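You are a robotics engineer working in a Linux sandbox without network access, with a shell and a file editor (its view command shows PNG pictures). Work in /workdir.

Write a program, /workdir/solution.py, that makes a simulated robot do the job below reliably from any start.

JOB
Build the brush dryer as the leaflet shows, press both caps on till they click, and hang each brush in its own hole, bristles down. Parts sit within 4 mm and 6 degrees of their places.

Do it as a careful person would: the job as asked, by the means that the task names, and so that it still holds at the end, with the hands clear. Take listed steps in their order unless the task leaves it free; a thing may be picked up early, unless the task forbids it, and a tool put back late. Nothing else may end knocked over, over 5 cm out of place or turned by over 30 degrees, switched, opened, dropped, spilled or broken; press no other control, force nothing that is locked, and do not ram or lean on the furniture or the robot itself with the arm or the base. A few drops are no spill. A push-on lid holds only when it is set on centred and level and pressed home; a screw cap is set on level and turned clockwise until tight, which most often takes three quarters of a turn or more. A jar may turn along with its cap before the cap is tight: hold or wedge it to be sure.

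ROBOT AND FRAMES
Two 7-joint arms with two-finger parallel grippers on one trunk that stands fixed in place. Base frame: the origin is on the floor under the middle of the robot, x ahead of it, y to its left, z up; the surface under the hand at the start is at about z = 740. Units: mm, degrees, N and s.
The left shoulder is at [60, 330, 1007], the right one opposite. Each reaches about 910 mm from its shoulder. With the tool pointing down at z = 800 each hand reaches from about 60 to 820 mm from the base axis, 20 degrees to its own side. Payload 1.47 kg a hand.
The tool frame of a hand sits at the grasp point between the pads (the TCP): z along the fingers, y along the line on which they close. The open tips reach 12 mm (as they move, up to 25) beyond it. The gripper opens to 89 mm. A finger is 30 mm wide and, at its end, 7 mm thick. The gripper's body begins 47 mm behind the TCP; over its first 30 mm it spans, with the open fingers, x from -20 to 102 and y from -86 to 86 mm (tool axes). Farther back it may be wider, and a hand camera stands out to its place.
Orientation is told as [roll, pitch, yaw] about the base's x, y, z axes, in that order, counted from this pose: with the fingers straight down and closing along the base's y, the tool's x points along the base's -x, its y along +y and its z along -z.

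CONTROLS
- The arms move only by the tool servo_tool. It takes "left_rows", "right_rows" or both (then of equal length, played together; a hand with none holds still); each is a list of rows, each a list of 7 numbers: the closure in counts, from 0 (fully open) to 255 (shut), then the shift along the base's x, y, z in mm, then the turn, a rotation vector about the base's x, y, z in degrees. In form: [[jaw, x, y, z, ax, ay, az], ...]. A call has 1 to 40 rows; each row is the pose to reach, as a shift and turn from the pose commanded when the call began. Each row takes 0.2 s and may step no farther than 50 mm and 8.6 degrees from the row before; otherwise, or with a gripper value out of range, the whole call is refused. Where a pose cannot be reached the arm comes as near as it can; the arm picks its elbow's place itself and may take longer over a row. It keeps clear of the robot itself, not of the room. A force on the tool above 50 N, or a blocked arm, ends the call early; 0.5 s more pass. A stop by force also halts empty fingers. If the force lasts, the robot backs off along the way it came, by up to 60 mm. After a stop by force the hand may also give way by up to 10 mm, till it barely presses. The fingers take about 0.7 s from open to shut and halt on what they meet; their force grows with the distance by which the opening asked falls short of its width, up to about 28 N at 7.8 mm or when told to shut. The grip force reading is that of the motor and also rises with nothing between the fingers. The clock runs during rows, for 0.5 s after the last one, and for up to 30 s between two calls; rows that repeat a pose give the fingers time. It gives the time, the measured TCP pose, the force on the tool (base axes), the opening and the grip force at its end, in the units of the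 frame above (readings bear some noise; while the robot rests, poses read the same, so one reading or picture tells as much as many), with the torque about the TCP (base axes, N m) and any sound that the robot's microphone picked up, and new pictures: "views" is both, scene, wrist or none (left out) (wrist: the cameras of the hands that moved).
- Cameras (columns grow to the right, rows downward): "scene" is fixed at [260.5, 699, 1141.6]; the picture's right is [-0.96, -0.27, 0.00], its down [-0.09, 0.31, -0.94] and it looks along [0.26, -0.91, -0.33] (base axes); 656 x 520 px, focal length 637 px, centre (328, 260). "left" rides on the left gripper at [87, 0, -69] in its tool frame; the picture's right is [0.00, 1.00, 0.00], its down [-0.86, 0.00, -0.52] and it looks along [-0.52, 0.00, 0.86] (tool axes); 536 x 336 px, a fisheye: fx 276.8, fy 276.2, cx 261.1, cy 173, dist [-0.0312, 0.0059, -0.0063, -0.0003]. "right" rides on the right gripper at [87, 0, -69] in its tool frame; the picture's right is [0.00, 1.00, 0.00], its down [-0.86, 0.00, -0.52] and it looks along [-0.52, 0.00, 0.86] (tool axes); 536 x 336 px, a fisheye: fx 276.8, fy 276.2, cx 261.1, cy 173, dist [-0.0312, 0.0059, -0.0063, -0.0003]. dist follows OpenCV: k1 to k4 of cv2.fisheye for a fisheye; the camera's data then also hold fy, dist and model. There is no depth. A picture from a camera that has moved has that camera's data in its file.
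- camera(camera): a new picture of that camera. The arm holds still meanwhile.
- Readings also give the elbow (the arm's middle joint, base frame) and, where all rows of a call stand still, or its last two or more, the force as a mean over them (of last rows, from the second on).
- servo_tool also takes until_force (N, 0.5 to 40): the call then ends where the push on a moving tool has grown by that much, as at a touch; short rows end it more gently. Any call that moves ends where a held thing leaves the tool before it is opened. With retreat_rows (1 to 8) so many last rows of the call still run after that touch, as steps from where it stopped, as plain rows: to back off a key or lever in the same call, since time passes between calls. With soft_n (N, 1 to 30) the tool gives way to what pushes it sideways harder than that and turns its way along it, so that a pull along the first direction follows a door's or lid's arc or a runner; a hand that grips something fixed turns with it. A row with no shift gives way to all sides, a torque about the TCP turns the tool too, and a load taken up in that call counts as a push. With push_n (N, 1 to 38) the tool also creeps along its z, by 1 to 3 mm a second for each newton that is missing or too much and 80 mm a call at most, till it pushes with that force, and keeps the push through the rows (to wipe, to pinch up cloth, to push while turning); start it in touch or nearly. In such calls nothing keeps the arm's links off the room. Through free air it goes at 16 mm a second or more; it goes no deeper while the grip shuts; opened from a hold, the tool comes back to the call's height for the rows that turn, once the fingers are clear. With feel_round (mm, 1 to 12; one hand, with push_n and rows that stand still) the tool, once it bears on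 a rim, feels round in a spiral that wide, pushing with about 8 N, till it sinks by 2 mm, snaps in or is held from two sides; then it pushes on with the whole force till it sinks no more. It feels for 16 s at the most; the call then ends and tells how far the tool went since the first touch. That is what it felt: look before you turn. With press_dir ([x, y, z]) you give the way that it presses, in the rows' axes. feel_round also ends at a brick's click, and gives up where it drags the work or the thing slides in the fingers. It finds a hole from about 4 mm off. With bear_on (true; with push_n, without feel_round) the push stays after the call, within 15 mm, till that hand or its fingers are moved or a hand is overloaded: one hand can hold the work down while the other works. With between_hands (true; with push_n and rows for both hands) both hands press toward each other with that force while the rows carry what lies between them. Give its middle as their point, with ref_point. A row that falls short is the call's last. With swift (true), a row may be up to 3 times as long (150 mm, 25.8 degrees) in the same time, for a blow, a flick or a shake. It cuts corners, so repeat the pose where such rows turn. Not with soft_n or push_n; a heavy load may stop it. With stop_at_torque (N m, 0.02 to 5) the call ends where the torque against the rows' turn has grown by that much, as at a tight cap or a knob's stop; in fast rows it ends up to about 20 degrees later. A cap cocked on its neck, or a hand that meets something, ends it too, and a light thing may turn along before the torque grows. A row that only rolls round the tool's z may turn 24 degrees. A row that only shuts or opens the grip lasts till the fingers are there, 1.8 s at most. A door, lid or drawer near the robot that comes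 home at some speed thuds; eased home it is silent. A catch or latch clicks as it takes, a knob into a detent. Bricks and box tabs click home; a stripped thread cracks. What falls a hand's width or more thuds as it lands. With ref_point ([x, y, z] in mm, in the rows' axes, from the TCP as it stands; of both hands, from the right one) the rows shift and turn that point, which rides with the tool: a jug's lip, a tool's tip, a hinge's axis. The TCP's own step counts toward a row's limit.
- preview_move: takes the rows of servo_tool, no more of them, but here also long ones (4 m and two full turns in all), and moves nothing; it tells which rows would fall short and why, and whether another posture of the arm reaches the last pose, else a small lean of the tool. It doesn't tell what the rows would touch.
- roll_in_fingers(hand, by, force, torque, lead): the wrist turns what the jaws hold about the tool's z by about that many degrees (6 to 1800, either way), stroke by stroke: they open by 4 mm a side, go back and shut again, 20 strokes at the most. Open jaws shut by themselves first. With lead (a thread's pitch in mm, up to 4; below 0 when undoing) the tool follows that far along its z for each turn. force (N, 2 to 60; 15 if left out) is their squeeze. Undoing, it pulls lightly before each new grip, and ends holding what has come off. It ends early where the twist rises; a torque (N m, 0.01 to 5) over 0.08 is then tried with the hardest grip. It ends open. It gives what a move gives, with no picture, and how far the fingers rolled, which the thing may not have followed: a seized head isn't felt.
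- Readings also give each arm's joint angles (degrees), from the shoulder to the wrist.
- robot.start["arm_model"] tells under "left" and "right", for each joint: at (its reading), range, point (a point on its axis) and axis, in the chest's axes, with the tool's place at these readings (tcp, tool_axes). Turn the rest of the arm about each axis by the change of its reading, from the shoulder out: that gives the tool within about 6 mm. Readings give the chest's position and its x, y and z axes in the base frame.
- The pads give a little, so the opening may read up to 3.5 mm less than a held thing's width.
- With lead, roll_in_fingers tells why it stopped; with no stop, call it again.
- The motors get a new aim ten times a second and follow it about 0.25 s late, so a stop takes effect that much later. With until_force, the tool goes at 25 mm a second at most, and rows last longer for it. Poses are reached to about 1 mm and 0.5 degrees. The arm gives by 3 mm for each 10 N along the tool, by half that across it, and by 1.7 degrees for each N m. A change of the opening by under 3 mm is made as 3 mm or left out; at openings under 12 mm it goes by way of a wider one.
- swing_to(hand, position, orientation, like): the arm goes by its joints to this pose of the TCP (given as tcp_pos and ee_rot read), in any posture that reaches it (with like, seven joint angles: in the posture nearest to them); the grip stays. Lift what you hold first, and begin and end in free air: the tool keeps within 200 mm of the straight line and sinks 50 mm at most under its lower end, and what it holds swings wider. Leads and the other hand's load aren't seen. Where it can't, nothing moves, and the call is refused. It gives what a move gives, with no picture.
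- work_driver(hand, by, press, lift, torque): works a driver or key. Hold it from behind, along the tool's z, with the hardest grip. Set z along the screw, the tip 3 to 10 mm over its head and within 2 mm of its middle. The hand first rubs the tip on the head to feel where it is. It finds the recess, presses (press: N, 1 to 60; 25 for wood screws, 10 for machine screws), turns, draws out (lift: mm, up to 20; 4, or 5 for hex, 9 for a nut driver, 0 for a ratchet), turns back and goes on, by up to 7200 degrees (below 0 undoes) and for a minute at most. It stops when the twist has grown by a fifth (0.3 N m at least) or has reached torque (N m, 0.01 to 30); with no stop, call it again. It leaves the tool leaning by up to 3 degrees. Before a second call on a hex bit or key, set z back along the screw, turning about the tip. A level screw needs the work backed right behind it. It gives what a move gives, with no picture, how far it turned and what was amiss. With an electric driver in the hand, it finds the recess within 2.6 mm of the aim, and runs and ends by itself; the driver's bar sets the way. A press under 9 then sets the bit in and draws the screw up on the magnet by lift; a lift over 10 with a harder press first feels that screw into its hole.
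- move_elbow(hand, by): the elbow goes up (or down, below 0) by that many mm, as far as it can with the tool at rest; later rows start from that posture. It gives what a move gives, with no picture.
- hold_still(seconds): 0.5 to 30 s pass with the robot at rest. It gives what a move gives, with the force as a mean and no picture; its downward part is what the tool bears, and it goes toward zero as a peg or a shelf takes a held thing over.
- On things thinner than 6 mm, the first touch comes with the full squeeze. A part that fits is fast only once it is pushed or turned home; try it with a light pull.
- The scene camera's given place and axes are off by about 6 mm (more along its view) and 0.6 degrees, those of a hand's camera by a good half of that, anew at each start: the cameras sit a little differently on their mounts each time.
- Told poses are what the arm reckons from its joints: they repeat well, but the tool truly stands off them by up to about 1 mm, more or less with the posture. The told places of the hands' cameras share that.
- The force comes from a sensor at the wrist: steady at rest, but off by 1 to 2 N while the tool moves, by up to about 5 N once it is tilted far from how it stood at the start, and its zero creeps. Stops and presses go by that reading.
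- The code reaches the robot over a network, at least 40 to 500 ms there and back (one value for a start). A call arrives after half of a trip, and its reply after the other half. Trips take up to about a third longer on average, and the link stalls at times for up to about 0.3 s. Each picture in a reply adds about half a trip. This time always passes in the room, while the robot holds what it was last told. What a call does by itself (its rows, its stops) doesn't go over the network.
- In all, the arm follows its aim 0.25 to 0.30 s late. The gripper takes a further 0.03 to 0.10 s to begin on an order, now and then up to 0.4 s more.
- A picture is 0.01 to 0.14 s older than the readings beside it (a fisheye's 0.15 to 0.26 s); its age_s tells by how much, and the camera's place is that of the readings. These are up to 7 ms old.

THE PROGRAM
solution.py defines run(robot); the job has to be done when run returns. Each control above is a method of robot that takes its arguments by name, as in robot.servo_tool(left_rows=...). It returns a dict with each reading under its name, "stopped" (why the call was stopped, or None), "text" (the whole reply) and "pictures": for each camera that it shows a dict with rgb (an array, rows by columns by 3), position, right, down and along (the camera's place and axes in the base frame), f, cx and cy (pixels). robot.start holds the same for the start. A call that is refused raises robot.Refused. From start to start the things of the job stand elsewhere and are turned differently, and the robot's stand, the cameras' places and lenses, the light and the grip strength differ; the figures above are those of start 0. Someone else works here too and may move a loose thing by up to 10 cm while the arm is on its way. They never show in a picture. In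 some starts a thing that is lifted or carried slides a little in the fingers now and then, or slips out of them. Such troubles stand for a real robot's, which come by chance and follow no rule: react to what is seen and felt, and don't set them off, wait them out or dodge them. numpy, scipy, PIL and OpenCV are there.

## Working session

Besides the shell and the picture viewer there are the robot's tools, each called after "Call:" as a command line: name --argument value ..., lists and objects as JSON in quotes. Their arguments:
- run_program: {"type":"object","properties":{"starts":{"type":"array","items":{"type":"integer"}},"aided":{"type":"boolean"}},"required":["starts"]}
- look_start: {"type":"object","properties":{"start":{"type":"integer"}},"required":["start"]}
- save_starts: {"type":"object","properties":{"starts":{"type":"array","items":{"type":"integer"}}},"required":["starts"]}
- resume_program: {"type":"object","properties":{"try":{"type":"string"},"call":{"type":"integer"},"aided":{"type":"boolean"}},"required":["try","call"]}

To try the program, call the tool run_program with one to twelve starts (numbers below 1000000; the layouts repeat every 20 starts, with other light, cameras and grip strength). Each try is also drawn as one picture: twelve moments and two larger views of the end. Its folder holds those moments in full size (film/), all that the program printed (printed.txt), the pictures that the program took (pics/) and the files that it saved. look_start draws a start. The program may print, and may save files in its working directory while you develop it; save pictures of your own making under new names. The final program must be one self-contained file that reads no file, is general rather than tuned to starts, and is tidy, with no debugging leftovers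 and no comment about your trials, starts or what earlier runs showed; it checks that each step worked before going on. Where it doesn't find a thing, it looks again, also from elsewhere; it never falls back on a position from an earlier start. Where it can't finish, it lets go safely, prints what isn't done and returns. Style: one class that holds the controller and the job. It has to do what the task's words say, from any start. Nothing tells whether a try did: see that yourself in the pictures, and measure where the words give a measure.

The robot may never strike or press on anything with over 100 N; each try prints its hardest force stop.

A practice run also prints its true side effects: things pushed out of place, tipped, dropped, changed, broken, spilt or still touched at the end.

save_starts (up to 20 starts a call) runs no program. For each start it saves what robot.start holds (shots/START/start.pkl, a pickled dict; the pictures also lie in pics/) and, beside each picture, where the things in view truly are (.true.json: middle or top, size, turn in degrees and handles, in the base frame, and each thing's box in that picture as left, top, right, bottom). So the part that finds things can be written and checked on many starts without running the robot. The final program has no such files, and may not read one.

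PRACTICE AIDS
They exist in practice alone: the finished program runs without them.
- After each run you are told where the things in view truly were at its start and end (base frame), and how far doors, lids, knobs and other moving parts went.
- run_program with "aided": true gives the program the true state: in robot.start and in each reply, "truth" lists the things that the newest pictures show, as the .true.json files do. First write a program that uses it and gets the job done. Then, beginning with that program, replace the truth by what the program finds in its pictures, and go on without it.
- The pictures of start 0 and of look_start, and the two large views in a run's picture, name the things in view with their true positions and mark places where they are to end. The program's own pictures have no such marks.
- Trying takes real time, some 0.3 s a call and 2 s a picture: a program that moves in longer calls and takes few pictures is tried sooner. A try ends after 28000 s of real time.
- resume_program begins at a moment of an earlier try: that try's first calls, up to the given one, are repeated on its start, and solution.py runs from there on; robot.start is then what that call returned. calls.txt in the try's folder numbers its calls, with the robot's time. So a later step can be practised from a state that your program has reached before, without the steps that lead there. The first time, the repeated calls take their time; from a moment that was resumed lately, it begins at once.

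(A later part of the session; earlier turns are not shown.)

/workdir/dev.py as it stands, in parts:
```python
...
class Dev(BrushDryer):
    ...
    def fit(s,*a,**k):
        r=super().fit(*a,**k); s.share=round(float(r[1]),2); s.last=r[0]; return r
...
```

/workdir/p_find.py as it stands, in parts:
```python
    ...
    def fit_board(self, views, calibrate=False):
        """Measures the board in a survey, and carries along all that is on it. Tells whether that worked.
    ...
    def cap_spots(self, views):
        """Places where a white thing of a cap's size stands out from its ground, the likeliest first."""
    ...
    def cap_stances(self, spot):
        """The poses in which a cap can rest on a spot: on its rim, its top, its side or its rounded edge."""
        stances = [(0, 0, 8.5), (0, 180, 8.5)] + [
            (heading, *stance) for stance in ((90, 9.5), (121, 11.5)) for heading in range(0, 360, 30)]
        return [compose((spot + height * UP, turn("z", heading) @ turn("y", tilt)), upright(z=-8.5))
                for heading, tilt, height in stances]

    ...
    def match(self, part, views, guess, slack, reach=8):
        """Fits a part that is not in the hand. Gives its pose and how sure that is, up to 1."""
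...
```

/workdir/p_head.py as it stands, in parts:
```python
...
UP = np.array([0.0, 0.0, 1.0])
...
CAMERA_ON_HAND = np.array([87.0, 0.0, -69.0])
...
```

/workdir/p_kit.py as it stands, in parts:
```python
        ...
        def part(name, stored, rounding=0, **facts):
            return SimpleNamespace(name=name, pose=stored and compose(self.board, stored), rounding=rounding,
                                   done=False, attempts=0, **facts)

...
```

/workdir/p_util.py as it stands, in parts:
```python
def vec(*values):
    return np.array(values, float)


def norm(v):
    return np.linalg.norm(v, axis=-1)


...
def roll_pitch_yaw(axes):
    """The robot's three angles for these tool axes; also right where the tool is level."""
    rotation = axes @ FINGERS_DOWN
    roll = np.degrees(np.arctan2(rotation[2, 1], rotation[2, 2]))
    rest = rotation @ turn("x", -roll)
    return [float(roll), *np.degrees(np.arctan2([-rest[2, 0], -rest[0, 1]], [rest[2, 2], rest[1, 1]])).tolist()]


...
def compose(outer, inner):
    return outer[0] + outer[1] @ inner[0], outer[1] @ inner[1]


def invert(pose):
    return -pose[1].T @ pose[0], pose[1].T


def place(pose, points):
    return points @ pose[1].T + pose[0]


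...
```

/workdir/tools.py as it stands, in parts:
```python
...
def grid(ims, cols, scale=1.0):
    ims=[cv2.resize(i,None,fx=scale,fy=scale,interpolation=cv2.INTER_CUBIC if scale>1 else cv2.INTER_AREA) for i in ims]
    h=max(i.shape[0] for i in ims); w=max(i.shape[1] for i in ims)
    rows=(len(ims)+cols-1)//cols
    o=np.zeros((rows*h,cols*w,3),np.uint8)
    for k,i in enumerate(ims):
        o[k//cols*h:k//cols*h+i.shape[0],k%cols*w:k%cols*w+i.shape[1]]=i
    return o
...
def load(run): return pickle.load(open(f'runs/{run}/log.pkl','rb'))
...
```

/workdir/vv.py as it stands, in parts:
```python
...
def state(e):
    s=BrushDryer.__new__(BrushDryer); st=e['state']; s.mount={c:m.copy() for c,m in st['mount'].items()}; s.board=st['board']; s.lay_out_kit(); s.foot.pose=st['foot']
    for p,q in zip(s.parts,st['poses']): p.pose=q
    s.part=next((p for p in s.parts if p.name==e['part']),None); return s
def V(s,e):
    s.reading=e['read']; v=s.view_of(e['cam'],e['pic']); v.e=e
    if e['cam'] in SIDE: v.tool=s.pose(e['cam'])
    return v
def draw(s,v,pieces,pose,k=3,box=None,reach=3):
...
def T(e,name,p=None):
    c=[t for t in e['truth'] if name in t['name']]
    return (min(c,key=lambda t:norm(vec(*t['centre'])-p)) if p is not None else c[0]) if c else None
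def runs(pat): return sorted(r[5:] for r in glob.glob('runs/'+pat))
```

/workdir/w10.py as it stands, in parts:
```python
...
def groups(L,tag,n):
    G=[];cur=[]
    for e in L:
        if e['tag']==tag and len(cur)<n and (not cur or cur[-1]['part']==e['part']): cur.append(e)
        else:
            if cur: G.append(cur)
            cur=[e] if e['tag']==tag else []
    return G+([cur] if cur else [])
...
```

Call:
run_program --starts '[102,122,118,129]' --aided true

```text
start 102: the program ran to its end; ended at 388 s after 276 calls; force stops 0; side effects: none; picture: runs/032_start102/film.png
truly, at the start (base frame, mm): brush rail middle [530.0, 45.0, 765.0], turned -90.0 degrees; square post middle [464.0, 130.0, 802.0], turned -90.0 degrees; square post middle [464.0, -40.0, 802.0], turned -90.0 degrees; pink blush brush middle [550.0, -162.0, 769.0], turned -90.0 degrees; black buffing brush middle [553.0, 296.0, 768.0], turned -90.0 degrees; teal contour brush middle [552.0, 212.0, 767.0], turned -90.0 degrees; red concealer brush middle [555.0, -204.0, 766.0], turned -90.0 degrees; purple blending brush middle [554.0, 254.0, 765.0], turned -90.0 degrees; yellow liner brush middle [558.0, -120.0, 764.0], turned -90.0 degrees; post cap middle [404.0, -124.0, 749.0], turned -84.0 degrees; post cap middle [409.0, 243.0, 749.0], turned 92.0 degrees; green work board middle [568.0, 45.0, 756.0], turned -90.0 degrees; dryer foot middle [623.0, 45.0, 761.0], turned -90.0 degrees
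truly, at the end (base frame, mm): brush rail middle [623.0, 45.0, 845.0], turned -90.0 degrees; square post middle [622.0, 163.0, 808.0], turned -90.0 degrees; square post middle [623.0, -73.0, 809.0], turned -90.0 degrees; pink blush brush middle [550.0, -162.0, 769.0], turned -90.0 degrees; black buffing brush middle [553.0, 296.0, 768.0], turned -90.0 degrees; teal contour brush middle [552.0, 212.0, 767.0], turned -90.0 degrees; red concealer brush middle [555.0, -204.0, 766.0], turned -90.0 degrees; purple blending brush middle [554.0, 254.0, 765.0], turned -90.0 degrees; yellow liner brush middle [558.0, -120.0, 764.0], turned -90.0 degrees; post cap middle [623.0, -72.0, 861.0], turned -83.0 degrees; post cap middle [622.0, 163.0, 861.0], turned -33.0 degrees
Not done: pink brush, black brush, teal brush, red brush, purple brush, yellow brush
t 387.4 calls 276 pecks {}

start 122: the program ran to its end; ended at 447 s after 278 calls; force stops 0; side effects: none; picture: runs/032_start122/film.png
truly, at the start (base frame, mm): brush rail middle [530.0, 45.0, 765.0], turned -90.0 degrees; square post middle [464.0, 130.0, 802.0], turned -90.0 degrees; square post middle [464.0, -40.0, 802.0], turned -90.0 degrees; pink blush brush middle [550.0, -162.0, 769.0], turned -90.0 degrees; black buffing brush middle [553.0, 296.0, 768.0], turned -90.0 degrees; teal contour brush middle [552.0, 212.0, 767.0], turned -90.0 degrees; red concealer brush middle [555.0, -204.0, 766.0], turned -90.0 degrees; purple blending brush middle [554.0, 254.0, 765.0], turned -90.0 degrees; yellow liner brush middle [558.0, -120.0, 764.0], turned -90.0 degrees; post cap middle [404.0, -124.0, 749.0], turned -84.0 degrees; post cap middle [409.0, 244.0, 749.0], turned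 92.0 degrees; green work board middle [568.0, 45.0, 756.0], turned -90.0 degrees; dryer foot middle [623.0, 45.0, 761.0], turned -90.0 degrees
truly, at the end (base frame, mm): brush rail middle [623.0, 45.0, 845.0], turned -90.0 degrees; square post middle [623.0, 163.0, 809.0], turned -90.0 degrees; square post middle [622.0, -73.0, 809.0], turned -90.0 degrees; pink blush brush middle [550.0, -162.0, 769.0], turned -90.0 degrees; black buffing brush middle [553.0, 296.0, 768.0], turned -90.0 degrees; teal contour brush middle [552.0, 212.0, 767.0], turned -90.0 degrees; red concealer brush middle [555.0, -204.0, 766.0], turned -90.0 degrees; purple blending brush middle [554.0, 254.0, 765.0], turned -90.0 degrees; yellow liner brush middle [558.0, -120.0, 764.0], turned -90.0 degrees; post cap middle [622.0, -72.0, 861.0], turned -84.0 degrees; post cap middle [623.0, 163.0, 861.0], turned -30.0 degrees
Not done: pink brush, black brush, teal brush, red brush, purple brush, yellow brush
t 447.1 calls 278 pecks {}

start 118: the program ran to its end; ended at 339 s after 265 calls; force stops 0; side effects: none; picture: runs/032_start118/film.png
truly, at the start (base frame, mm): brush rail middle [430.0, -5.0, 765.0], turned -90.0 degrees; square post middle [364.0, 80.0, 802.0], turned -90.0 degrees; square post middle [364.0, -90.0, 802.0], turned -90.0 degrees; pink blush brush middle [450.0, -212.0, 769.0], turned -90.0 degrees; black buffing brush middle [453.0, 246.0, 768.0], turned -90.0 degrees; teal contour brush middle [452.0, 162.0, 767.0], turned -90.0 degrees; red concealer brush middle [455.0, -254.0, 766.0], turned -90.0 degrees; purple blending brush middle [454.0, 204.0, 765.0], turned -90.0 degrees; yellow liner brush middle [458.0, -170.0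, 764.0], turned -90.0 degrees; post cap middle [335.0, 213.0, 756.0], turned 120.0 degrees; post cap middle [313.0, -207.0, 749.0], turned -90.0 degrees; green work board middle [468.0, -5.0, 756.0], turned -90.0 degrees; dryer foot middle [523.0, -5.0, 761.0], turned -90.0 degrees; dryer leaflet middle [741.0, 26.0, 873.0], turned -85.0 degrees
truly, at the end (base frame, mm): brush rail middle [523.0, -5.0, 845.0], turned -90.0 degrees; square post middle [523.0, 113.0, 809.0], turned -90.0 degrees; square post middle [522.0, -122.0, 809.0], turned -90.0 degrees; pink blush brush middle [450.0, -212.0, 769.0], turned -90.0 degrees; black buffing brush middle [453.0, 246.0, 768.0], turned -90.0 degrees; teal contour brush middle [452.0, 162.0, 767.0], turned -90.0 degrees; red concealer brush middle [455.0, -254.0, 766.0], turned -90.0 degrees; purple blending brush middle [454.0, 204.0, 765.0], turned -90.0 degrees; yellow liner brush middle [458.0, -170.0, 764.0], turned -90.0 degrees; post cap middle [523.0, 113.0, 861.0], turned 120.0 degrees; post cap middle [522.0, -122.0, 861.0], turned 141.0 degrees
Not done: pink brush, black brush, teal brush, red brush, purple brush, yellow brush
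t 338.9 calls 265 pecks {}

start 129: the program ran to its end; ended at 452 s after 299 calls; force stops 0; side effects: none; picture: runs/032_start129/film.png
truly, at the start (base frame, mm): brush rail middle [530.0, 45.0, 765.0], turned -90.0 degrees; square post middle [464.0, 130.0, 802.0], turned -90.0 degrees; square post middle [464.0, -40.0, 802.0], turned -90.0 degrees; pink blush brush middle [550.0, -162.0, 769.0], turned -90.0 degrees; black buffing brush middle [553.0, 296.0, 768.0], turned -90.0 degrees; teal contour brush middle [552.0, 212.0, 767.0], turned -90.0 degrees; red concealer brush middle [555.0, -204.0, 766.0], turned -90.0 degrees; purple blending brush middle [554.0, 254.0, 765.0], turned -90.0 degrees; yellow liner brush middle [558.0, -120.0, 764.0], turned -90.0 degrees; post cap middle [410.0, 265.0, 749.0], turned -89.0 degrees; post cap middle [447.0, -97.0, 756.0], turned 75.0 degrees; green work board middle [568.0, 45.0, 756.0], turned -90.0 degrees; dryer foot middle [623.0, 45.0, 761.0], turned -90.0 degrees
truly, at the end (base frame, mm): brush rail middle [623.0, 45.0, 845.0], turned -90.0 degrees; square post middle [623.0, 163.0, 808.0], turned -90.0 degrees; square post middle [623.0, -72.0, 809.0], turned -90.0 degrees; pink blush brush middle [550.0, -162.0, 769.0], turned -90.0 degrees; black buffing brush middle [553.0, 296.0, 768.0], turned -90.0 degrees; teal contour brush middle [552.0, 212.0, 767.0], turned -90.0 degrees; red concealer brush middle [555.0, -204.0, 766.0], turned -90.0 degrees; purple blending brush middle [554.0, 254.0, 765.0], turned -90.0 degrees; yellow liner brush middle [558.0, -120.0, 764.0], turned -90.0 degrees; post cap middle [623.0, 163.0, 861.0], turned 151.0 degrees; post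 cap middle [623.0, -72.0, 861.0], turned 75.0 degrees
left cap: the right hand cannot reach [400. 269. 997.]
Not done: pink brush, black brush, teal brush, red brush, purple brush, yellow brush
t 451.8 calls 299 pecks {}
```

```bash
cd /workdir && for s in 102 122 118 129; do echo == $s; grep -E "cap" runs/032_start$s/full.txt | grep -E "examine|grip|match|TROUBLE" | cut -c1-330; done; grep -B8 -A8 TROUBLE runs/032_start129/full.txt | cut -c1-250
```

```text
== 102
[145 200.3] examine left cap True [0.45, 0.45, -0.11, 0.09, 0.12, 0.12, 0.33, 0.25, 0.36, 0.79, 0.17, 0.3, 0.25, 0.19, 0.18, -0.12, -0.13, 0.01, 0.04, 0.01, -0.09, -0.03, -0.13, -0.17, -0.05, -0.06, -0.19] (array([-150.2,  198.4,    1.2]), array([-1., -0., -0.]), '[-0.4  0.8  0. ] tilt 90')
[155 215.1] match left cap 0.5 moved [-0.2 -0.2 -0. ] err [-0.6  0.7 -0. ] tilt 90 in seat 
[167 236.4] grip left cap 1.0 slid [-0.1  0.1 -0.7] turn [ 0.  -0.1 -0. ] err [ 1.7  0.4 -0.5] tilt 2
[176 248.0] match left cap 0.49 moved [-0.7  0.1  0.1] err [ 1.2 -0.5 -0.4] tilt 0 in seat [ 0.5 -0.7 -0. ]
[193 271.7] match left cap 1.0 moved [-1.   0.8 -0.6] err [0.3 0.3 0. ] tilt 0 in seat [-0.6  0.  -0.6]
[210 295.4] examine right cap True [0.66, 0.66, -0.06, -0.01, 0.14, 0.42, 0.51, 0.35, 0.4, 0.45, 0.39, 0.28, 0.25, 0.17, 0.13, -0.36, -0.24, -0.01, -0.08, -0.15, -0.1, -0.04, 0.05, -0.12, -0.13, -0.3, -0.24] (array([-163.3, -169.5,   -7.6]), array([-0.,  0.,  1.]), '[-0.   0.1 -0.3] tilt 0')
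[220 309.2] match right cap 0.83 moved [-0.2  0.3 -0. ] err [-0.2  0.4 -0.3] tilt 0 in seat 
[229 322.8] grip right cap 0.96 slid [-0.2 -0.1  0.2] turn [ 0. -0. -0.] err [-0.7  0.7  0.1] tilt 1
[238 334.0] match right cap 1.0 moved [-1.2  0.1 -0.1] err [-0.4 -0.  -0.3] tilt 0 in seat [0.8 0.8 1.1]
[250 349.8] match right cap 1.0 moved [-0.5  0.1 -0.7] err [-0.9  0.1 -0. ] tilt 0 in seat [0.3 0.9 0.3]
[270 378.4] match left cap 1.0 moved [-0.  -0.3 -0.7] err [ 0.2  0.1 -0.7] tilt 0 in seat [ 0.1 -0.  -1.1]
[270 378.4] match right cap 1.0 moved [ 1.2 -1.2 -0.5] err [ 0.3 -1.  -0.6] tilt 0 in seat [ 1.5 -0.2  0. ]
== 122
[146 233.3] examine left cap True [0.4, 0.4, -0.1, 0.27, 0.14, 0.19, 0.29, 0.3, 0.43, 0.87, 0.39, 0.02, 0.26, 0.25, 0.17, -0.27, -0.1, 0.06, 0.01, 0.01, -0.06, 0.01, -0.13, -0.18, -0.11, -0.1, -0.24] (array([-151. ,  198.4,    1.6]), array([-1., -0., -0.]), '[ 0.  -0.5  0.4] tilt 90')
[156 250.4] match left cap 0.5 moved [-0.   0.4 -0. ] err [-0.  -0.1  0.4] tilt 90 in seat 
[168 273.6] grip left cap 0.96 slid [-0.5  0.2  0.2] turn [-0. -0. -0.] err [-0.   0.4 -0.7] tilt 0
[177 286.9] match left cap 0.49 moved [-0.4 -0.2 -0.3] err [ 0.7  0.1 -0.4] tilt 0 in seat [-0.4 -0.7  0.1]
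[196 318.8] match left cap 0.97 moved [-0.1  0.5 -0.9] err [ 0.7 -0.4 -0.3] tilt 0 in seat [-0.5 -0.2 -0.9]
[213 346.1] examine right cap True [0.73, 0.73, -0.07, 0.02, 0.14, 0.32, 0.43, 0.29, 0.29, 0.39, 0.31, 0.19, 0.19, 0.19, 0.13, -0.34, -0.27, 0.01, -0.22, -0.18, -0.17, -0.05, -0.15, -0.22, -0.13, -0.1, -0.27] (array([-163.1, -169. ,   -8. ]), array([-0., -0.,  1.]), '[ 1.4  0.2 -0.6] tilt 0')
[223 360.6] match right cap 0.89 moved [ 0.1 -0.1 -0. ] err [ 1.5  0.1 -0.6] tilt 0 in seat 
[231 373.8] grip right cap 0.97 slid [-0.2  0.2 -0.1] turn [-0. -0. -0.] err [ 0.2 -0.4 -0. ] tilt 0
[240 387.2] match right cap 0.95 moved [-0.  -0.3 -0.3] err [ 0.2 -0.2 -0.6] tilt 0 in seat [-0.2  0.2 -0.1]
[252 405.7] match right cap 0.92 moved [-0.4  0.1 -0.5] err [ 1.  -1.1 -0.1] tilt 0 in seat [-0.6  0.3 -0.6]
[272 436.7] match left cap 1.0 moved [ 0.1 -0.1 -0.6] err [ 0.7 -0.4 -0.9] tilt 0 in seat [ 0.6 -0.7 -1.6]
[272 436.7] match right cap 0.97 moved [ 0.7  0.  -0.6] err [ 1.6 -1.  -0.7] tilt 0 in seat [ 1.8 -0.3 -0.5]
== 118
[141 175.4] examine left cap True [0.79, 0.79, -0.05, 0.06, 0.17, 0.32, 0.37, 0.3, 0.38, 0.3, 0.28, 0.16, 0.14, 0.22, 0.16, -0.21, -0.1, 0.1, -0.09, -0.15, -0.12, -0.01, -0.11, -0.14, -0.09, -0.04, -0.24] (array([-133.5,  217.9,    0.2]), array([-0.,  0.,  1.]), '[-0.4  0.2  0.8] tilt 0')
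[149 184.6] match left cap 0.79 moved [ 0.1 -0.4 -0. ] err [-0.3 -0.2  0.7] tilt 0 in seat 
[157 196.2] grip left cap 0.79 slid [-0.1  0.1 -0. ] turn [-0. -0.  0.] err [ 0.1 -0.3 -0.3] tilt 0
[166 207.2] match left cap 1.0 moved [-0.6 -0.4 -0.4] err [-0.8 -0.6 -0.5] tilt 0 in seat [-0.4  0.  -0.6]
[178 221.4] match left cap 1.0 moved [-0.6 -0.2 -0.6] err [-0.3  0.2 -0. ] tilt 0 in seat [-0.9 -0.2 -1.2]
[193 241.1] examine right cap True [0.35, 0.35, -0.09, 0.17, 0.08, 0.15, 0.2, 0.23, 0.48, 0.83, 0.28, 0.17, 0.21, 0.19, 0.1, -0.34, -0.09, -0.05, -0.05, -0.04, -0.09, 0.21, -0.11, -0.16, -0.0, -0.15, -0.29] (array([-146.6, -202.4,    1.3]), array([-1.,  0., -0.]), '[0.  0.  0.4] tilt 90')
[201 252.9] match right cap 0.41 moved [-0.2  0.4 -0. ] err [-0.2  0.4  0.4] tilt 90 in seat 
[212 271.4] grip right cap 1.0 slid [ 0.1  0.1 -2.9] turn [-0.  0. -0.] err [ 0.3 -0.2 -0.4] tilt 3
[221 281.4] match right cap 0.47 moved [-0.9 -0.4 -0.2] err [ 0.4 -0.5  0.3] tilt 0 in seat [-0.1  0.6  1.1]
[238 303.8] match right cap 0.91 moved [-0.7  0.1 -0.4] err [ 0.8 -0.3  0.9] tilt 0 in seat [-0.8  0.8  0.7]
[259 330.6] match left cap 1.0 moved [ 0.3 -0.3 -0.7] err [-0.1 -0.1 -0.8] tilt 0 in seat [ 0.5 -0.4 -1.5]
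[259 330.6] match right cap 1.0 moved [-0.1  0.2 -1. ] err [ 0.6 -0.1 -0.1] tilt 0 in seat [ 0.2  0.7 -0.2]
== 129
[145 212.6] examine left cap True [0.41, 0.41, -0.09, 0.14, 0.2, 0.21, 0.36, 0.25, 0.33, 0.54, 0.13, 0.15, 0.3, 0.34, 0.17, -0.04, -0.03, 0.02, 0.07, 0.06, -0.06, -0.0, -0.11, -0.04, -0.04, 0.05, -0.17] (array([-149.7,  219.2,    1.6]), array([-1. ,  0.2, -0. ]), '[-0.1  1.4  0.5] tilt 90')
[170 254.4] examine left cap True [0.86, 0.37, -0.09, 0.24, 0.18, 0.31, 0.34, 0.24, 0.86, 0.85, 0.83, 0.2, 0.22, 0.16, 0.24, -0.2, -0.12, 0.07, 0.07, 0.1, 0.1, 0.33, -0.1, -0.15, -0.22, -0.14, -0.22] (array([-149.2,  219.6,    1.5]), array([-1.,  0., -0.]), '[0.2 0.  0.4] tilt 90')
[180 270.2] match left cap 0.63 moved [-0.2  0.5 -0. ] err [-0.   0.4  0.4] tilt 90 in seat 
[192 292.1] grip left cap 1.0 slid [-1.   0.1  0.3] turn [-0.  0. -0.] err [ 0.4  0.2 -0.7] tilt 1
[201 304.0] match left cap 0.47 moved [0.3 0.2 0.4] err [ 0.4 -0.6  0.5] tilt 0 in seat [ 0.6 -0.6  1.2]
[220 333.3] match left cap 0.94 moved [ 0.1  0.4 -1.2] err [-0.4 -0.2  0.3] tilt 0 in seat [ 0.7 -0.2  0.1]
[237 358.6] examine right cap True [0.69, 0.69, -0.04, -0.07, 0.11, 0.29, 0.36, 0.24, 0.33, 0.31, 0.28, 0.2, 0.17, 0.14, 0.1, -0.29, -0.2, -0.03, -0.08, -0.18, -0.12, 0.12, -0.04, -0.08, -0.08, -0.25, -0.19] (array([-121. , -142.3,    0.2]), array([-0., -0.,  1.]), '[-0.1 -0.1  0.6] tilt 0')
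[245 370.2] match right cap 0.92 moved [ 0.1 -0.1 -0. ] err [ 0.  -0.2  0.6] tilt 0 in seat 
[253 382.9] grip right cap 0.72 slid [ 0.   0.1 -0.3] turn [-0. -0. -0.] err [ 0.6 -0.4 -0.3] tilt 0
[262 395.1] match right cap 0.94 moved [-0.7  0.1 -0. ] err [-1.  -0.6 -0.2] tilt 0 in seat [-0.6  0.7  0.6]
[274 411.9] match right cap 1.0 moved [ 0.6  0.1 -0.8] err [-0.3 -0.4  0.1] tilt 0 in seat [ 0.   0.8 -0.2]
[293 441.9] match left cap 1.0 moved [ 0.4 -0.  -1. ] err [-0.1 -0.2 -0.7] tilt 0 in seat [ 0.3 -0.6 -1.1]
[293 441.9] match right cap 0.97 moved [ 0.4 -0.2 -0.9] err [-0.1 -0.6 -0.9] tilt 0 in seat [ 0.2  0.  -1. ]
[116 167.9] match rail 0.99 moved [0.  0.1 0. ] err [-0.1  0.3 -0.1] tilt 0 in seat 
[124 180.1] grip rail 0.83 slid [ 0.   0.1 -0.7] turn [-0.   0.1  0.1] err [ 0.6 -0.4  0.1] tilt 0
[126 185.4] lower -0.2 F [0.1, 0.4, 1.0] off goal [ 0.9 -0.3 -0. ]
[133 193.2] match rail 0.97 moved [-1.1  0.2  0.4] err [0.  0.  0.1] tilt 0 in seat [-0.6 -0.6  0.3]
[133 193.2] ===== left cap
[145 212.6] examine left cap True [0.41, 0.41, -0.09, 0.14, 0.2, 0.21, 0.36, 0.25, 0.33, 0.54, 0.13, 0.15, 0.3, 0.34, 0.17, -0.04, -0.03, 0.02, 0.07, 0.06, -0.06, -0.0, -0.11, -0.04, -0.04, 0.05, -0.17] (array([-149.7,  219.2,    1.6]), array([-1. , 
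[145 212.6] plan left cap ('right', array([-18.,   0.,  17.]), array([ 1., -0., -0.]), array([ 0., -0., -1.]), array([ 1.,  0., -0.]))
[153 225.5] base left cap right 0.87 moved [-0.3 -0.4  0.1] err [-0.3 -0.3  0.2] tilt 0 rel [53.8 -0.6 90.3] [-0.   0.3  0.2]
[153 225.5] TROUBLE RuntimeError: the right hand cannot reach [400. 269. 997.]
[154 228.7] ===== left cap
[170 254.4] examine left cap True [0.86, 0.37, -0.09, 0.24, 0.18, 0.31, 0.34, 0.24, 0.86, 0.85, 0.83, 0.2, 0.22, 0.16, 0.24, -0.2, -0.12, 0.07, 0.07, 0.1, 0.1, 0.33, -0.1, -0.15, -0.22, -0.14, -0.22] (array([-149.2,  219.6,    1.5]), array([-1.,  0.,
[170 254.4] plan left cap ('left', array([-18.,   0.,  17.]), array([ 1., -0., -0.]), array([ 0., -0., -1.]), array([ 1. ,  0.1, -0. ]))
[175 261.8] base left cap left 0.86 moved [0.6 0.3 0. ] err [ 0.3 -0.   0.2] tilt 0 rel [54.4 -0.3 90.4] [-0.   0.3  0.2]
[180 270.2] match left cap 0.63 moved [-0.2  0.5 -0. ] err [-0.   0.4  0.4] tilt 90 in seat 
[192 292.1] grip left cap 1.0 slid [-1.   0.1  0.3] turn [-0.  0. -0.] err [ 0.4  0.2 -0.7] tilt 1
[194 296.3] lower 0.9 F [1.4, 1.3, 2.0] off goal [ 0.6 -0.6 -0. ]
[201 304.0] match left cap 0.47 moved [0.3 0.2 0.4] err [ 0.4 -0.6  0.5] tilt 0 in seat [ 0.6 -0.6  1.2]
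```

```bash
cd /workdir && cat > y1.py <<'E'
from vv import *
ims=[cv2.resize(cv2.imread('runs/031_start102/pics/201_left.png'),None,fx=4,fy=4,interpolation=cv2.INTER_CUBIC)[680:1100,830:1250]]
for r in ('032_start102','032_start122','032_start118','032_start129'):
    for e in load(r):
        if e['tag']=='measure_grip' and 'cap' in e['part']:
            s=state(e); v=V(s,e)
            if v.tool[1][2,2]>-.5:
                exp=compose(v.tool,invert(e['state']['grip']))
                ims.append(draw(s,v,s.part.pieces,exp,4)[680:1100,830:1250])
cv2.imwrite('v/a.png',grid(ims,4,1))
E
python3 y1.py
```

```text
(no output)
```

View /workdir/v/a.png

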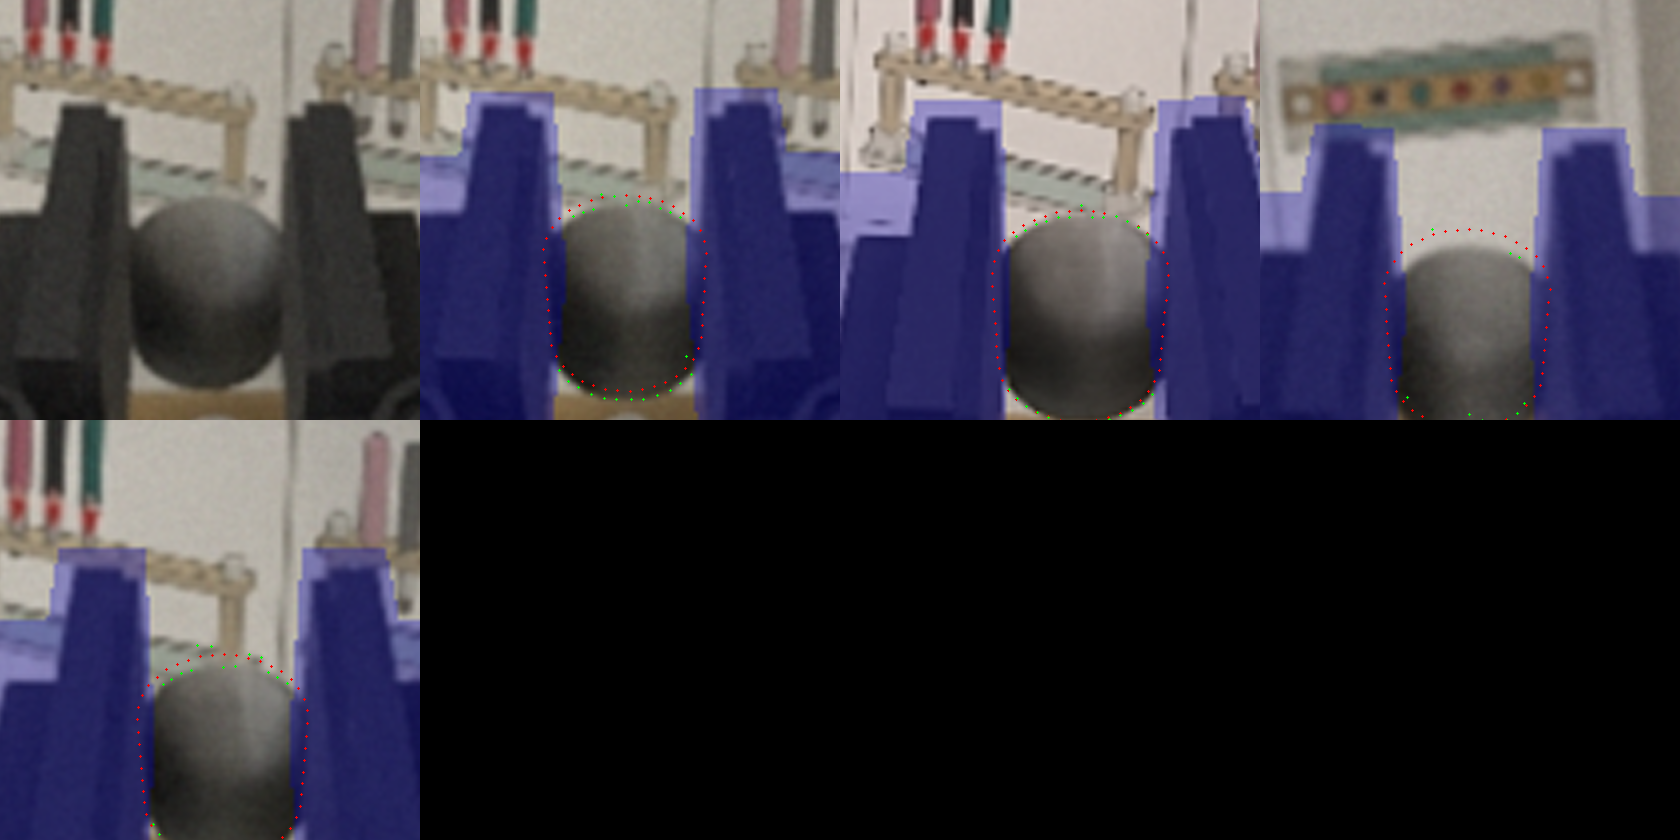

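```bash
cd /workdir && cat > y2.py <<'E'
from vv import *
import json,copy
def plain(run,ref,name,gap=60):
    """log entry from a plain run's picture, with the state of a dev log entry of the same start"""
    cam=name.split('_')[1]; j=json.load(open(f'runs/{run}/pics/{name}.json')); j['rgb']=cv2.imread(f'runs/{run}/pics/{name}.png')[:,:,::-1].copy()
    s=state(ref); s.reading=ref['read']; tp,tR=s.pose(cam); C=lambda p:np.array([p['right'],p['down'],p['along']]).T
    R=C(j)@C(ref['pic']).T@tR; u,_,vt=np.linalg.svd(R); R=u@vt
    off=vec(*ref['pic']['position'])-place((tp,tR),CAMERA_ON_HAND)
    e=dict(ref); e['pic']=j; e['read']=dict(ref['read']); e['read'][cam+'_tcp_pos']=vec(*j['position'])-off-R@CAMERA_ON_HAND; e['read'][cam+'_ee_rot']=roll_pitch_yaw(R); e['read'][cam+'_finger_gap']=gap
    return e
if __name__=='__main__':
    L=load('032_start102'); ref=[e for e in L if e['tag']=='measure_grip' and 'cap' in e['part']][0]
    e=plain('031_start102',ref,'201_left',ref['read']['left_finger_gap']); s=state(e); v=V(s,e); p=s.part
    exp=compose(v.tool,invert(e['state']['grip'])); print(v.tool[0],V(s,ref).tool[0])
    pose,sh=s.fit([v],p.pieces,exp,(5,.5,5,.5,1.5,.5),v.tool[1],16); print(sh,pose[0]-exp[0])
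    ims=[draw(s,v,p.pieces,q,4)[680:1100,830:1250] for q in (exp,pose)]
    pose,sh=s.fit([v],p.pieces,exp,(5,.5,5,.5,15,.5),v.tool[1],16); print(sh,pose[0]-exp[0],pose[1][:,2])
    ims+=[draw(s,v,p.pieces,pose,4)[680:1100,830:1250]]
    ref=[e for e in L if e['tag']=='examine'][0]
    for names,xy in ((('168','173','176'),(409,243)),(('219','225','228'),(414,243)),(('444','448','452'),(395,288)),(('489','493','497'),(395,288))):
        E=[plain('031_start102',ref,n+'_left') for n in names]; s=state(E[0]); vs=[V(s,e) for e in E]; p=s.part
        G=s.cap_stances(vec(*xy,740)); t=time.time(); F=[s.match(p,vs,g,(4,4,.5,.2,.2,15),6) for g in G]; print(time.time()-t,[round(float(f[1]),2) for f in F]); b=max(F,key=lambda f:f[1]); print(place(b[0],8.5*UP),b[0][1][:,2]*10)
        ims+=[draw(s,v,p.pieces,b[0],5,(420,420)) for v in vs]
    cv2.imwrite('v/a.png',grid(ims,3,.8))
E
python3 y2.py
```

```text
[604.3 163.6 901.3] [604.4 163.3 901. ]
0.7391304347826086 [-7.  -0.1  9.5]
0.782608695652174 [-3.3 -0.1  4.7] [-0. -0.  1.]
0.7831499576568604 [0.41, -0.08, 0.23, 0.22, 0.34, 0.35, 0.3, 0.82, 0.82, 0.83, 0.21, 0.16, 0.1, 0.23, -0.23, -0.16, 0.04, 0.05, 0.07, 0.04, 0.31, -0.08, -0.23, -0.22, -0.21, -0.27]
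[408.4 244.2 749.4] [-10.   -0.6  -0. ]
0.8299777507781982 [0.35, -0.07, 0.21, 0.2, 0.17, 0.23, 0.19, 0.71, 0.85, 0.85, 0.11, 0.09, 0.08, 0.21, -0.17, -0.14, 0.08, 0.03, 0.09, 0.04, 0.28, -0.15, -0.23, -0.23, -0.24, -0.23]
[413.2 244.9 749.3] [-10.   -0.4  -0. ]
0.8004508018493652 [-0.12, 0.11, 0.07, 0.12, 0.19, 0.07, -0.02, -0.16, -0.04, 0.09, 0.14, -0.04, -0.18, -0.1, -0.15, -0.09, 0.13, 0.12, 0.16, 0.06, 0.28, 0.22, 0.21, -0.14, -0.21, -0.23]
[394.8 288.  751.5] [-8.1 -2.7 -5.2]
0.8095781803131104 [0.38, -0.1, 0.82, 0.25, 0.26, 0.27, 0.5, 0.5, 0.49, 0.14, 0.12, 0.15, 0.8, 0.8, -0.14, 0.02, 0.03, 0.01, -0.02, -0.02, 0.06, -0.15, -0.21, -0.26, -0.38, -0.39]
[394.7 288.3 749.2] [ 8.6 -5.1 -0. ]
```

View /workdir/v/a.png

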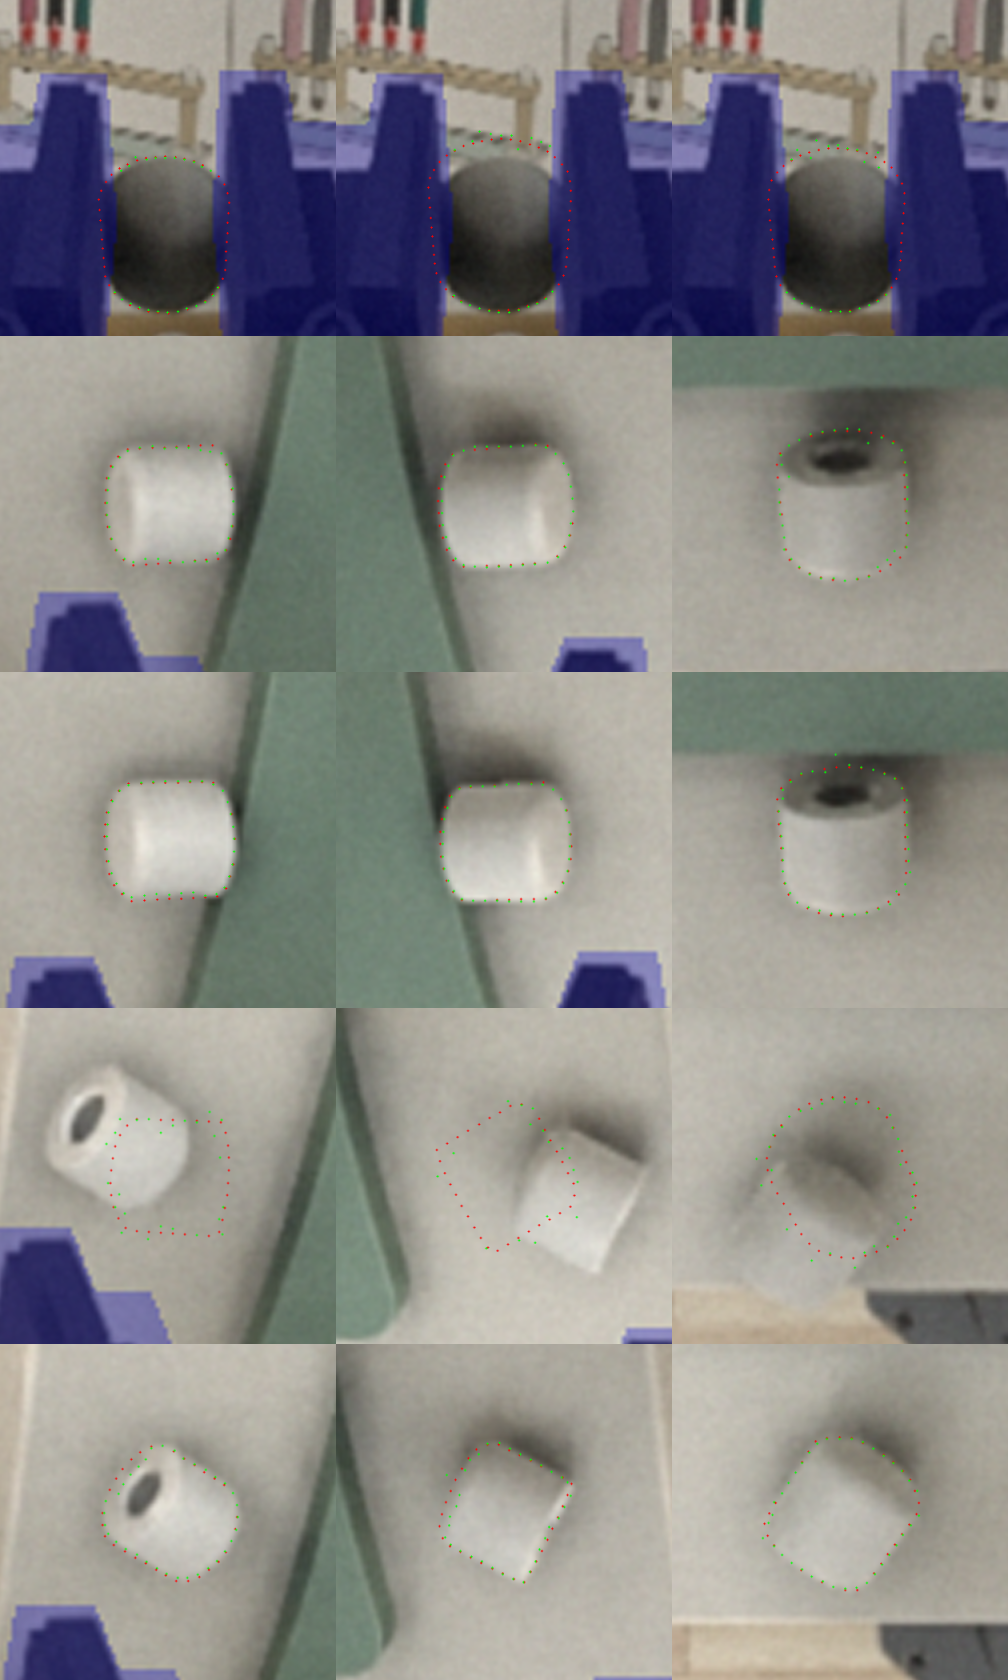

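```bash
cd /workdir && cat > y3.py <<'E'
from y2 import *
L=load('032_start102'); ex=[e for e in L if e['tag']=='examine']; ref={'left':ex[0],'right':dict(ex[-1],state=ex[0]['state'],part=ex[0]['part'])}
P=lambda n:plain('031_start102',ref[n.split('_')[1]],n)
ims=[]
for sv,xs in (('232_left 237_left 241_left 244_left 248_left 255_right 259_right 263_right 267_right 270_right','278_left 283_left 286_left'),
  ('400_left 404_left 408_left 412_left 415_left 422_right 426_right 429_right 434_right 437_right','444_left 448_left 452_left'),
  ('501_left 505_left 509_left 512_left 515_left 523_right 527_right 530_right 533_right 536_right','543_left 548_left 551_left')):
    E=[P(n) for n in sv.split()]; s=state(E[0]); p=s.part; p.pose=None; vs=[V(s,e) for e in E]; print(s.fit_board(vs),s.board[0]); sp=s.cap_spots(vs); print(sp)
    xv=[V(s,P(n)) for n in xs.split()]
    F=[s.match(p,xv,g,(4,4,.5,.2,.2,15),6) for g in s.cap_stances(sp[0])]; print([round(float(f[1]),2) for f in F]); b=max(F,key=lambda f:f[1]); print(place(b[0],8.5*UP),b[0][1][:,2]*10)
    ims+=[draw(s,v,p.pieces,b[0],5,(420,420)) for v in xv]
cv2.imwrite('v/a.png',grid(ims,3,.8))
E
python3 y3.py
```

```text
True [567.   45.4 748. ]
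[array([410.8, 249.2, 740. ]), array([ 739.8, -150.1,  740. ])]
[0.31, -0.09, -0.01, -0.01, 0.18, 0.27, 0.19, 0.16, 0.1, 0.1, 0.1, 0.21, 0.19, 0.12, -0.31, -0.27, -0.07, 0.02, 0.05, -0.08, -0.06, -0.09, -0.1, -0.09, -0.12, -0.25]
[413.9 247.5 748.4] [-0. -0. 10.]
True [567.2  45.6 748. ]
[array([381.4, 296.9, 740. ]), array([ 737.7, -151.8,  740. ]), array([709.7, -63.3, 747. ])]
[0.32, -0.12, 0.14, 0.19, 0.28, 0.19, 0.25, 0.48, 0.28, 0.29, 0.24, 0.14, 0.11, 0.14, 0.09, -0.06, 0.04, 0.0, -0.05, -0.08, 0.06, 0.02, -0.1, -0.14, 0.2, 0.32]
[384.2 294.2 749.2] [-8.5  5.2 -0. ]
True [567.1  45.2 748. ]
[array([389.6, 292.2, 740. ]), array([ 740.9, -145. ,  740. ])]
[0.36, -0.16, 0.33, 0.24, 0.29, 0.22, 0.34, 0.33, 0.18, 0.19, 0.21, 0.1, 0.23, 0.32, 0.12, -0.06, 0.04, -0.02, -0.07, -0.13, 0.01, -0.02, -0.15, -0.1, 0.28, 0.23]
[389.8 290.7 748.5] [-0.  0. 10.]
```

View /workdir/v/a.png

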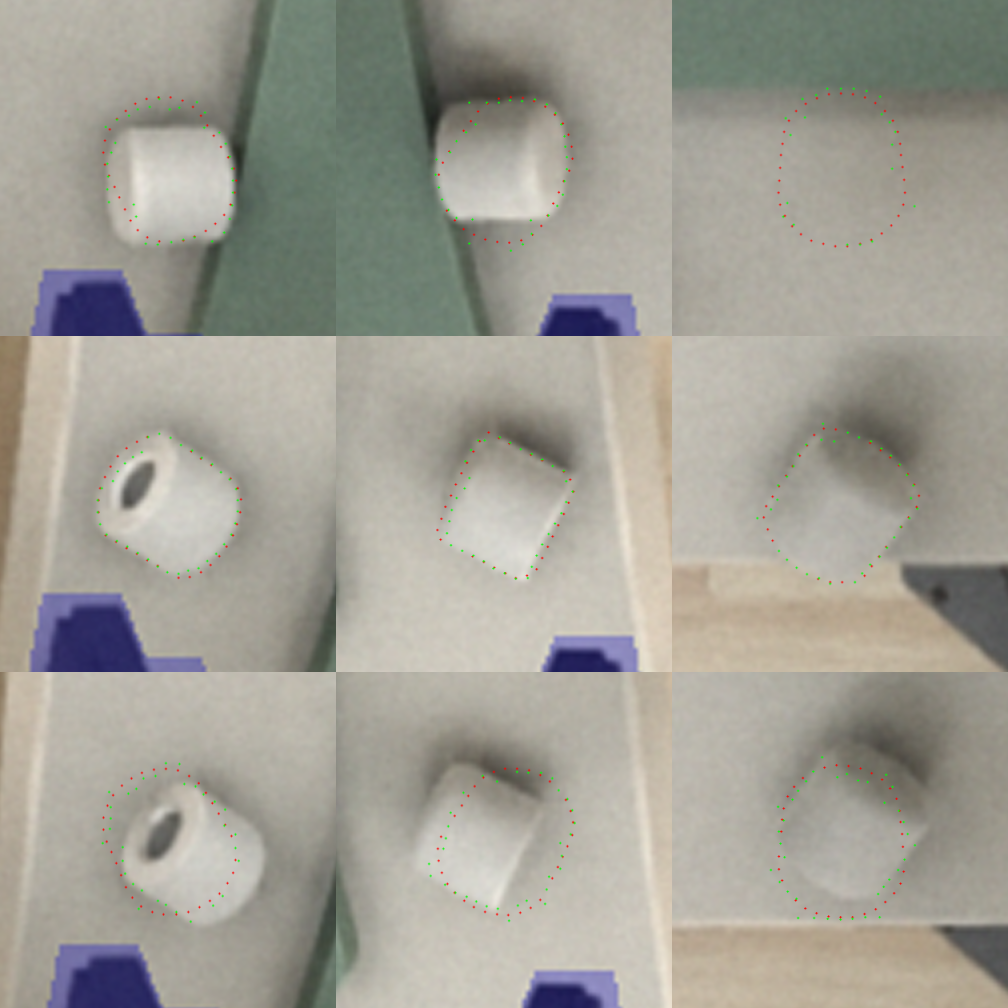

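```bash
cd /workdir && ls runs | sed 's/_start.*//' | uniq -c | tr '\n' ';'; cat > y4.py <<'E'
# collects cap examinations with truth
from w10 import *
out=[]
for r in runs('02[3-9]*')+runs('03[02]*'):
    try: L=load(r)
    except Exception: continue
    for G in groups(L,'examine',3):
        if 'cap' not in (G[0]['part'] or '') or len(G)<3 or not G[0]['truth']: continue
        try: s=state(G[0])
        except Exception as e: continue
        if s.part.pose is None: continue
        mid=place(s.part.pose,8.5*UP); ts=[T(e,'post cap',mid) for e in G]; ts=[t for t in ts if t and norm(vec(*t['centre'])-mid)<16]
        out.append(dict(run=r,G=G,t=ts[-1] if len(ts)==3 else None,some=len(ts),mid=mid))
pickle.dump(out,open('v/capex.pkl','wb'))
from collections import Counter
print(len(out),Counter((o['t'] and round(o['t']['tilt']/30)*30,o['some']) for o in out))
print(sorted(round(float(norm((o['mid']-o['t']['centre'])[:2])),1) for o in out if o['t'])[-25:])
print([o['t'] for o in out if o['t'] and o['t']['tilt']>60][:2])
E
python3 y4.py
```

```text
      1 002;      1 003;      1 004;      1 005;      1 006;      1 007;      1 008;      1 009;      1 010;      6 011;     12 012;      1 013;      1 014;      2 015;      1 016;      2 017;      1 018;      1 019;      1 020;     12 021;      1 022;      2 023;     12 024;      1 025;      1 026;      1 027;      1 028;     12 029;     12 030;     10 031;      4 032;130 Counter({(0, 3): 84, (None, 0): 27, (90, 3): 11, (180, 3): 4, (None, 2): 2, (120, 3): 2})
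[3.6, 3.7, 3.7, 3.7, 3.8, 3.9, 4.2, 4.3, 4.3, 4.4, 4.4, 4.4, 4.5, 4.5, 4.6, 5.0, 5.0, 5.0, 5.1, 5.3, 5.4, 5.8, 6.2, 6.4, 15.4]
[{'name': 'post cap', 'centre': [409.0, 244.0, 749.0], 'size': [19.0, 19.0, 17.0], 'yaw': 92.0, 'tilt': 90, 'foot_top_z': [736.0, 762.0]}, {'name': 'post cap', 'centre': [313.0, -207.0, 749.0], 'size': [19.0, 19.0, 17.0], 'yaw': -90.0, 'tilt': 90, 'foot_top_z': [736.0, 762.0]}]
```

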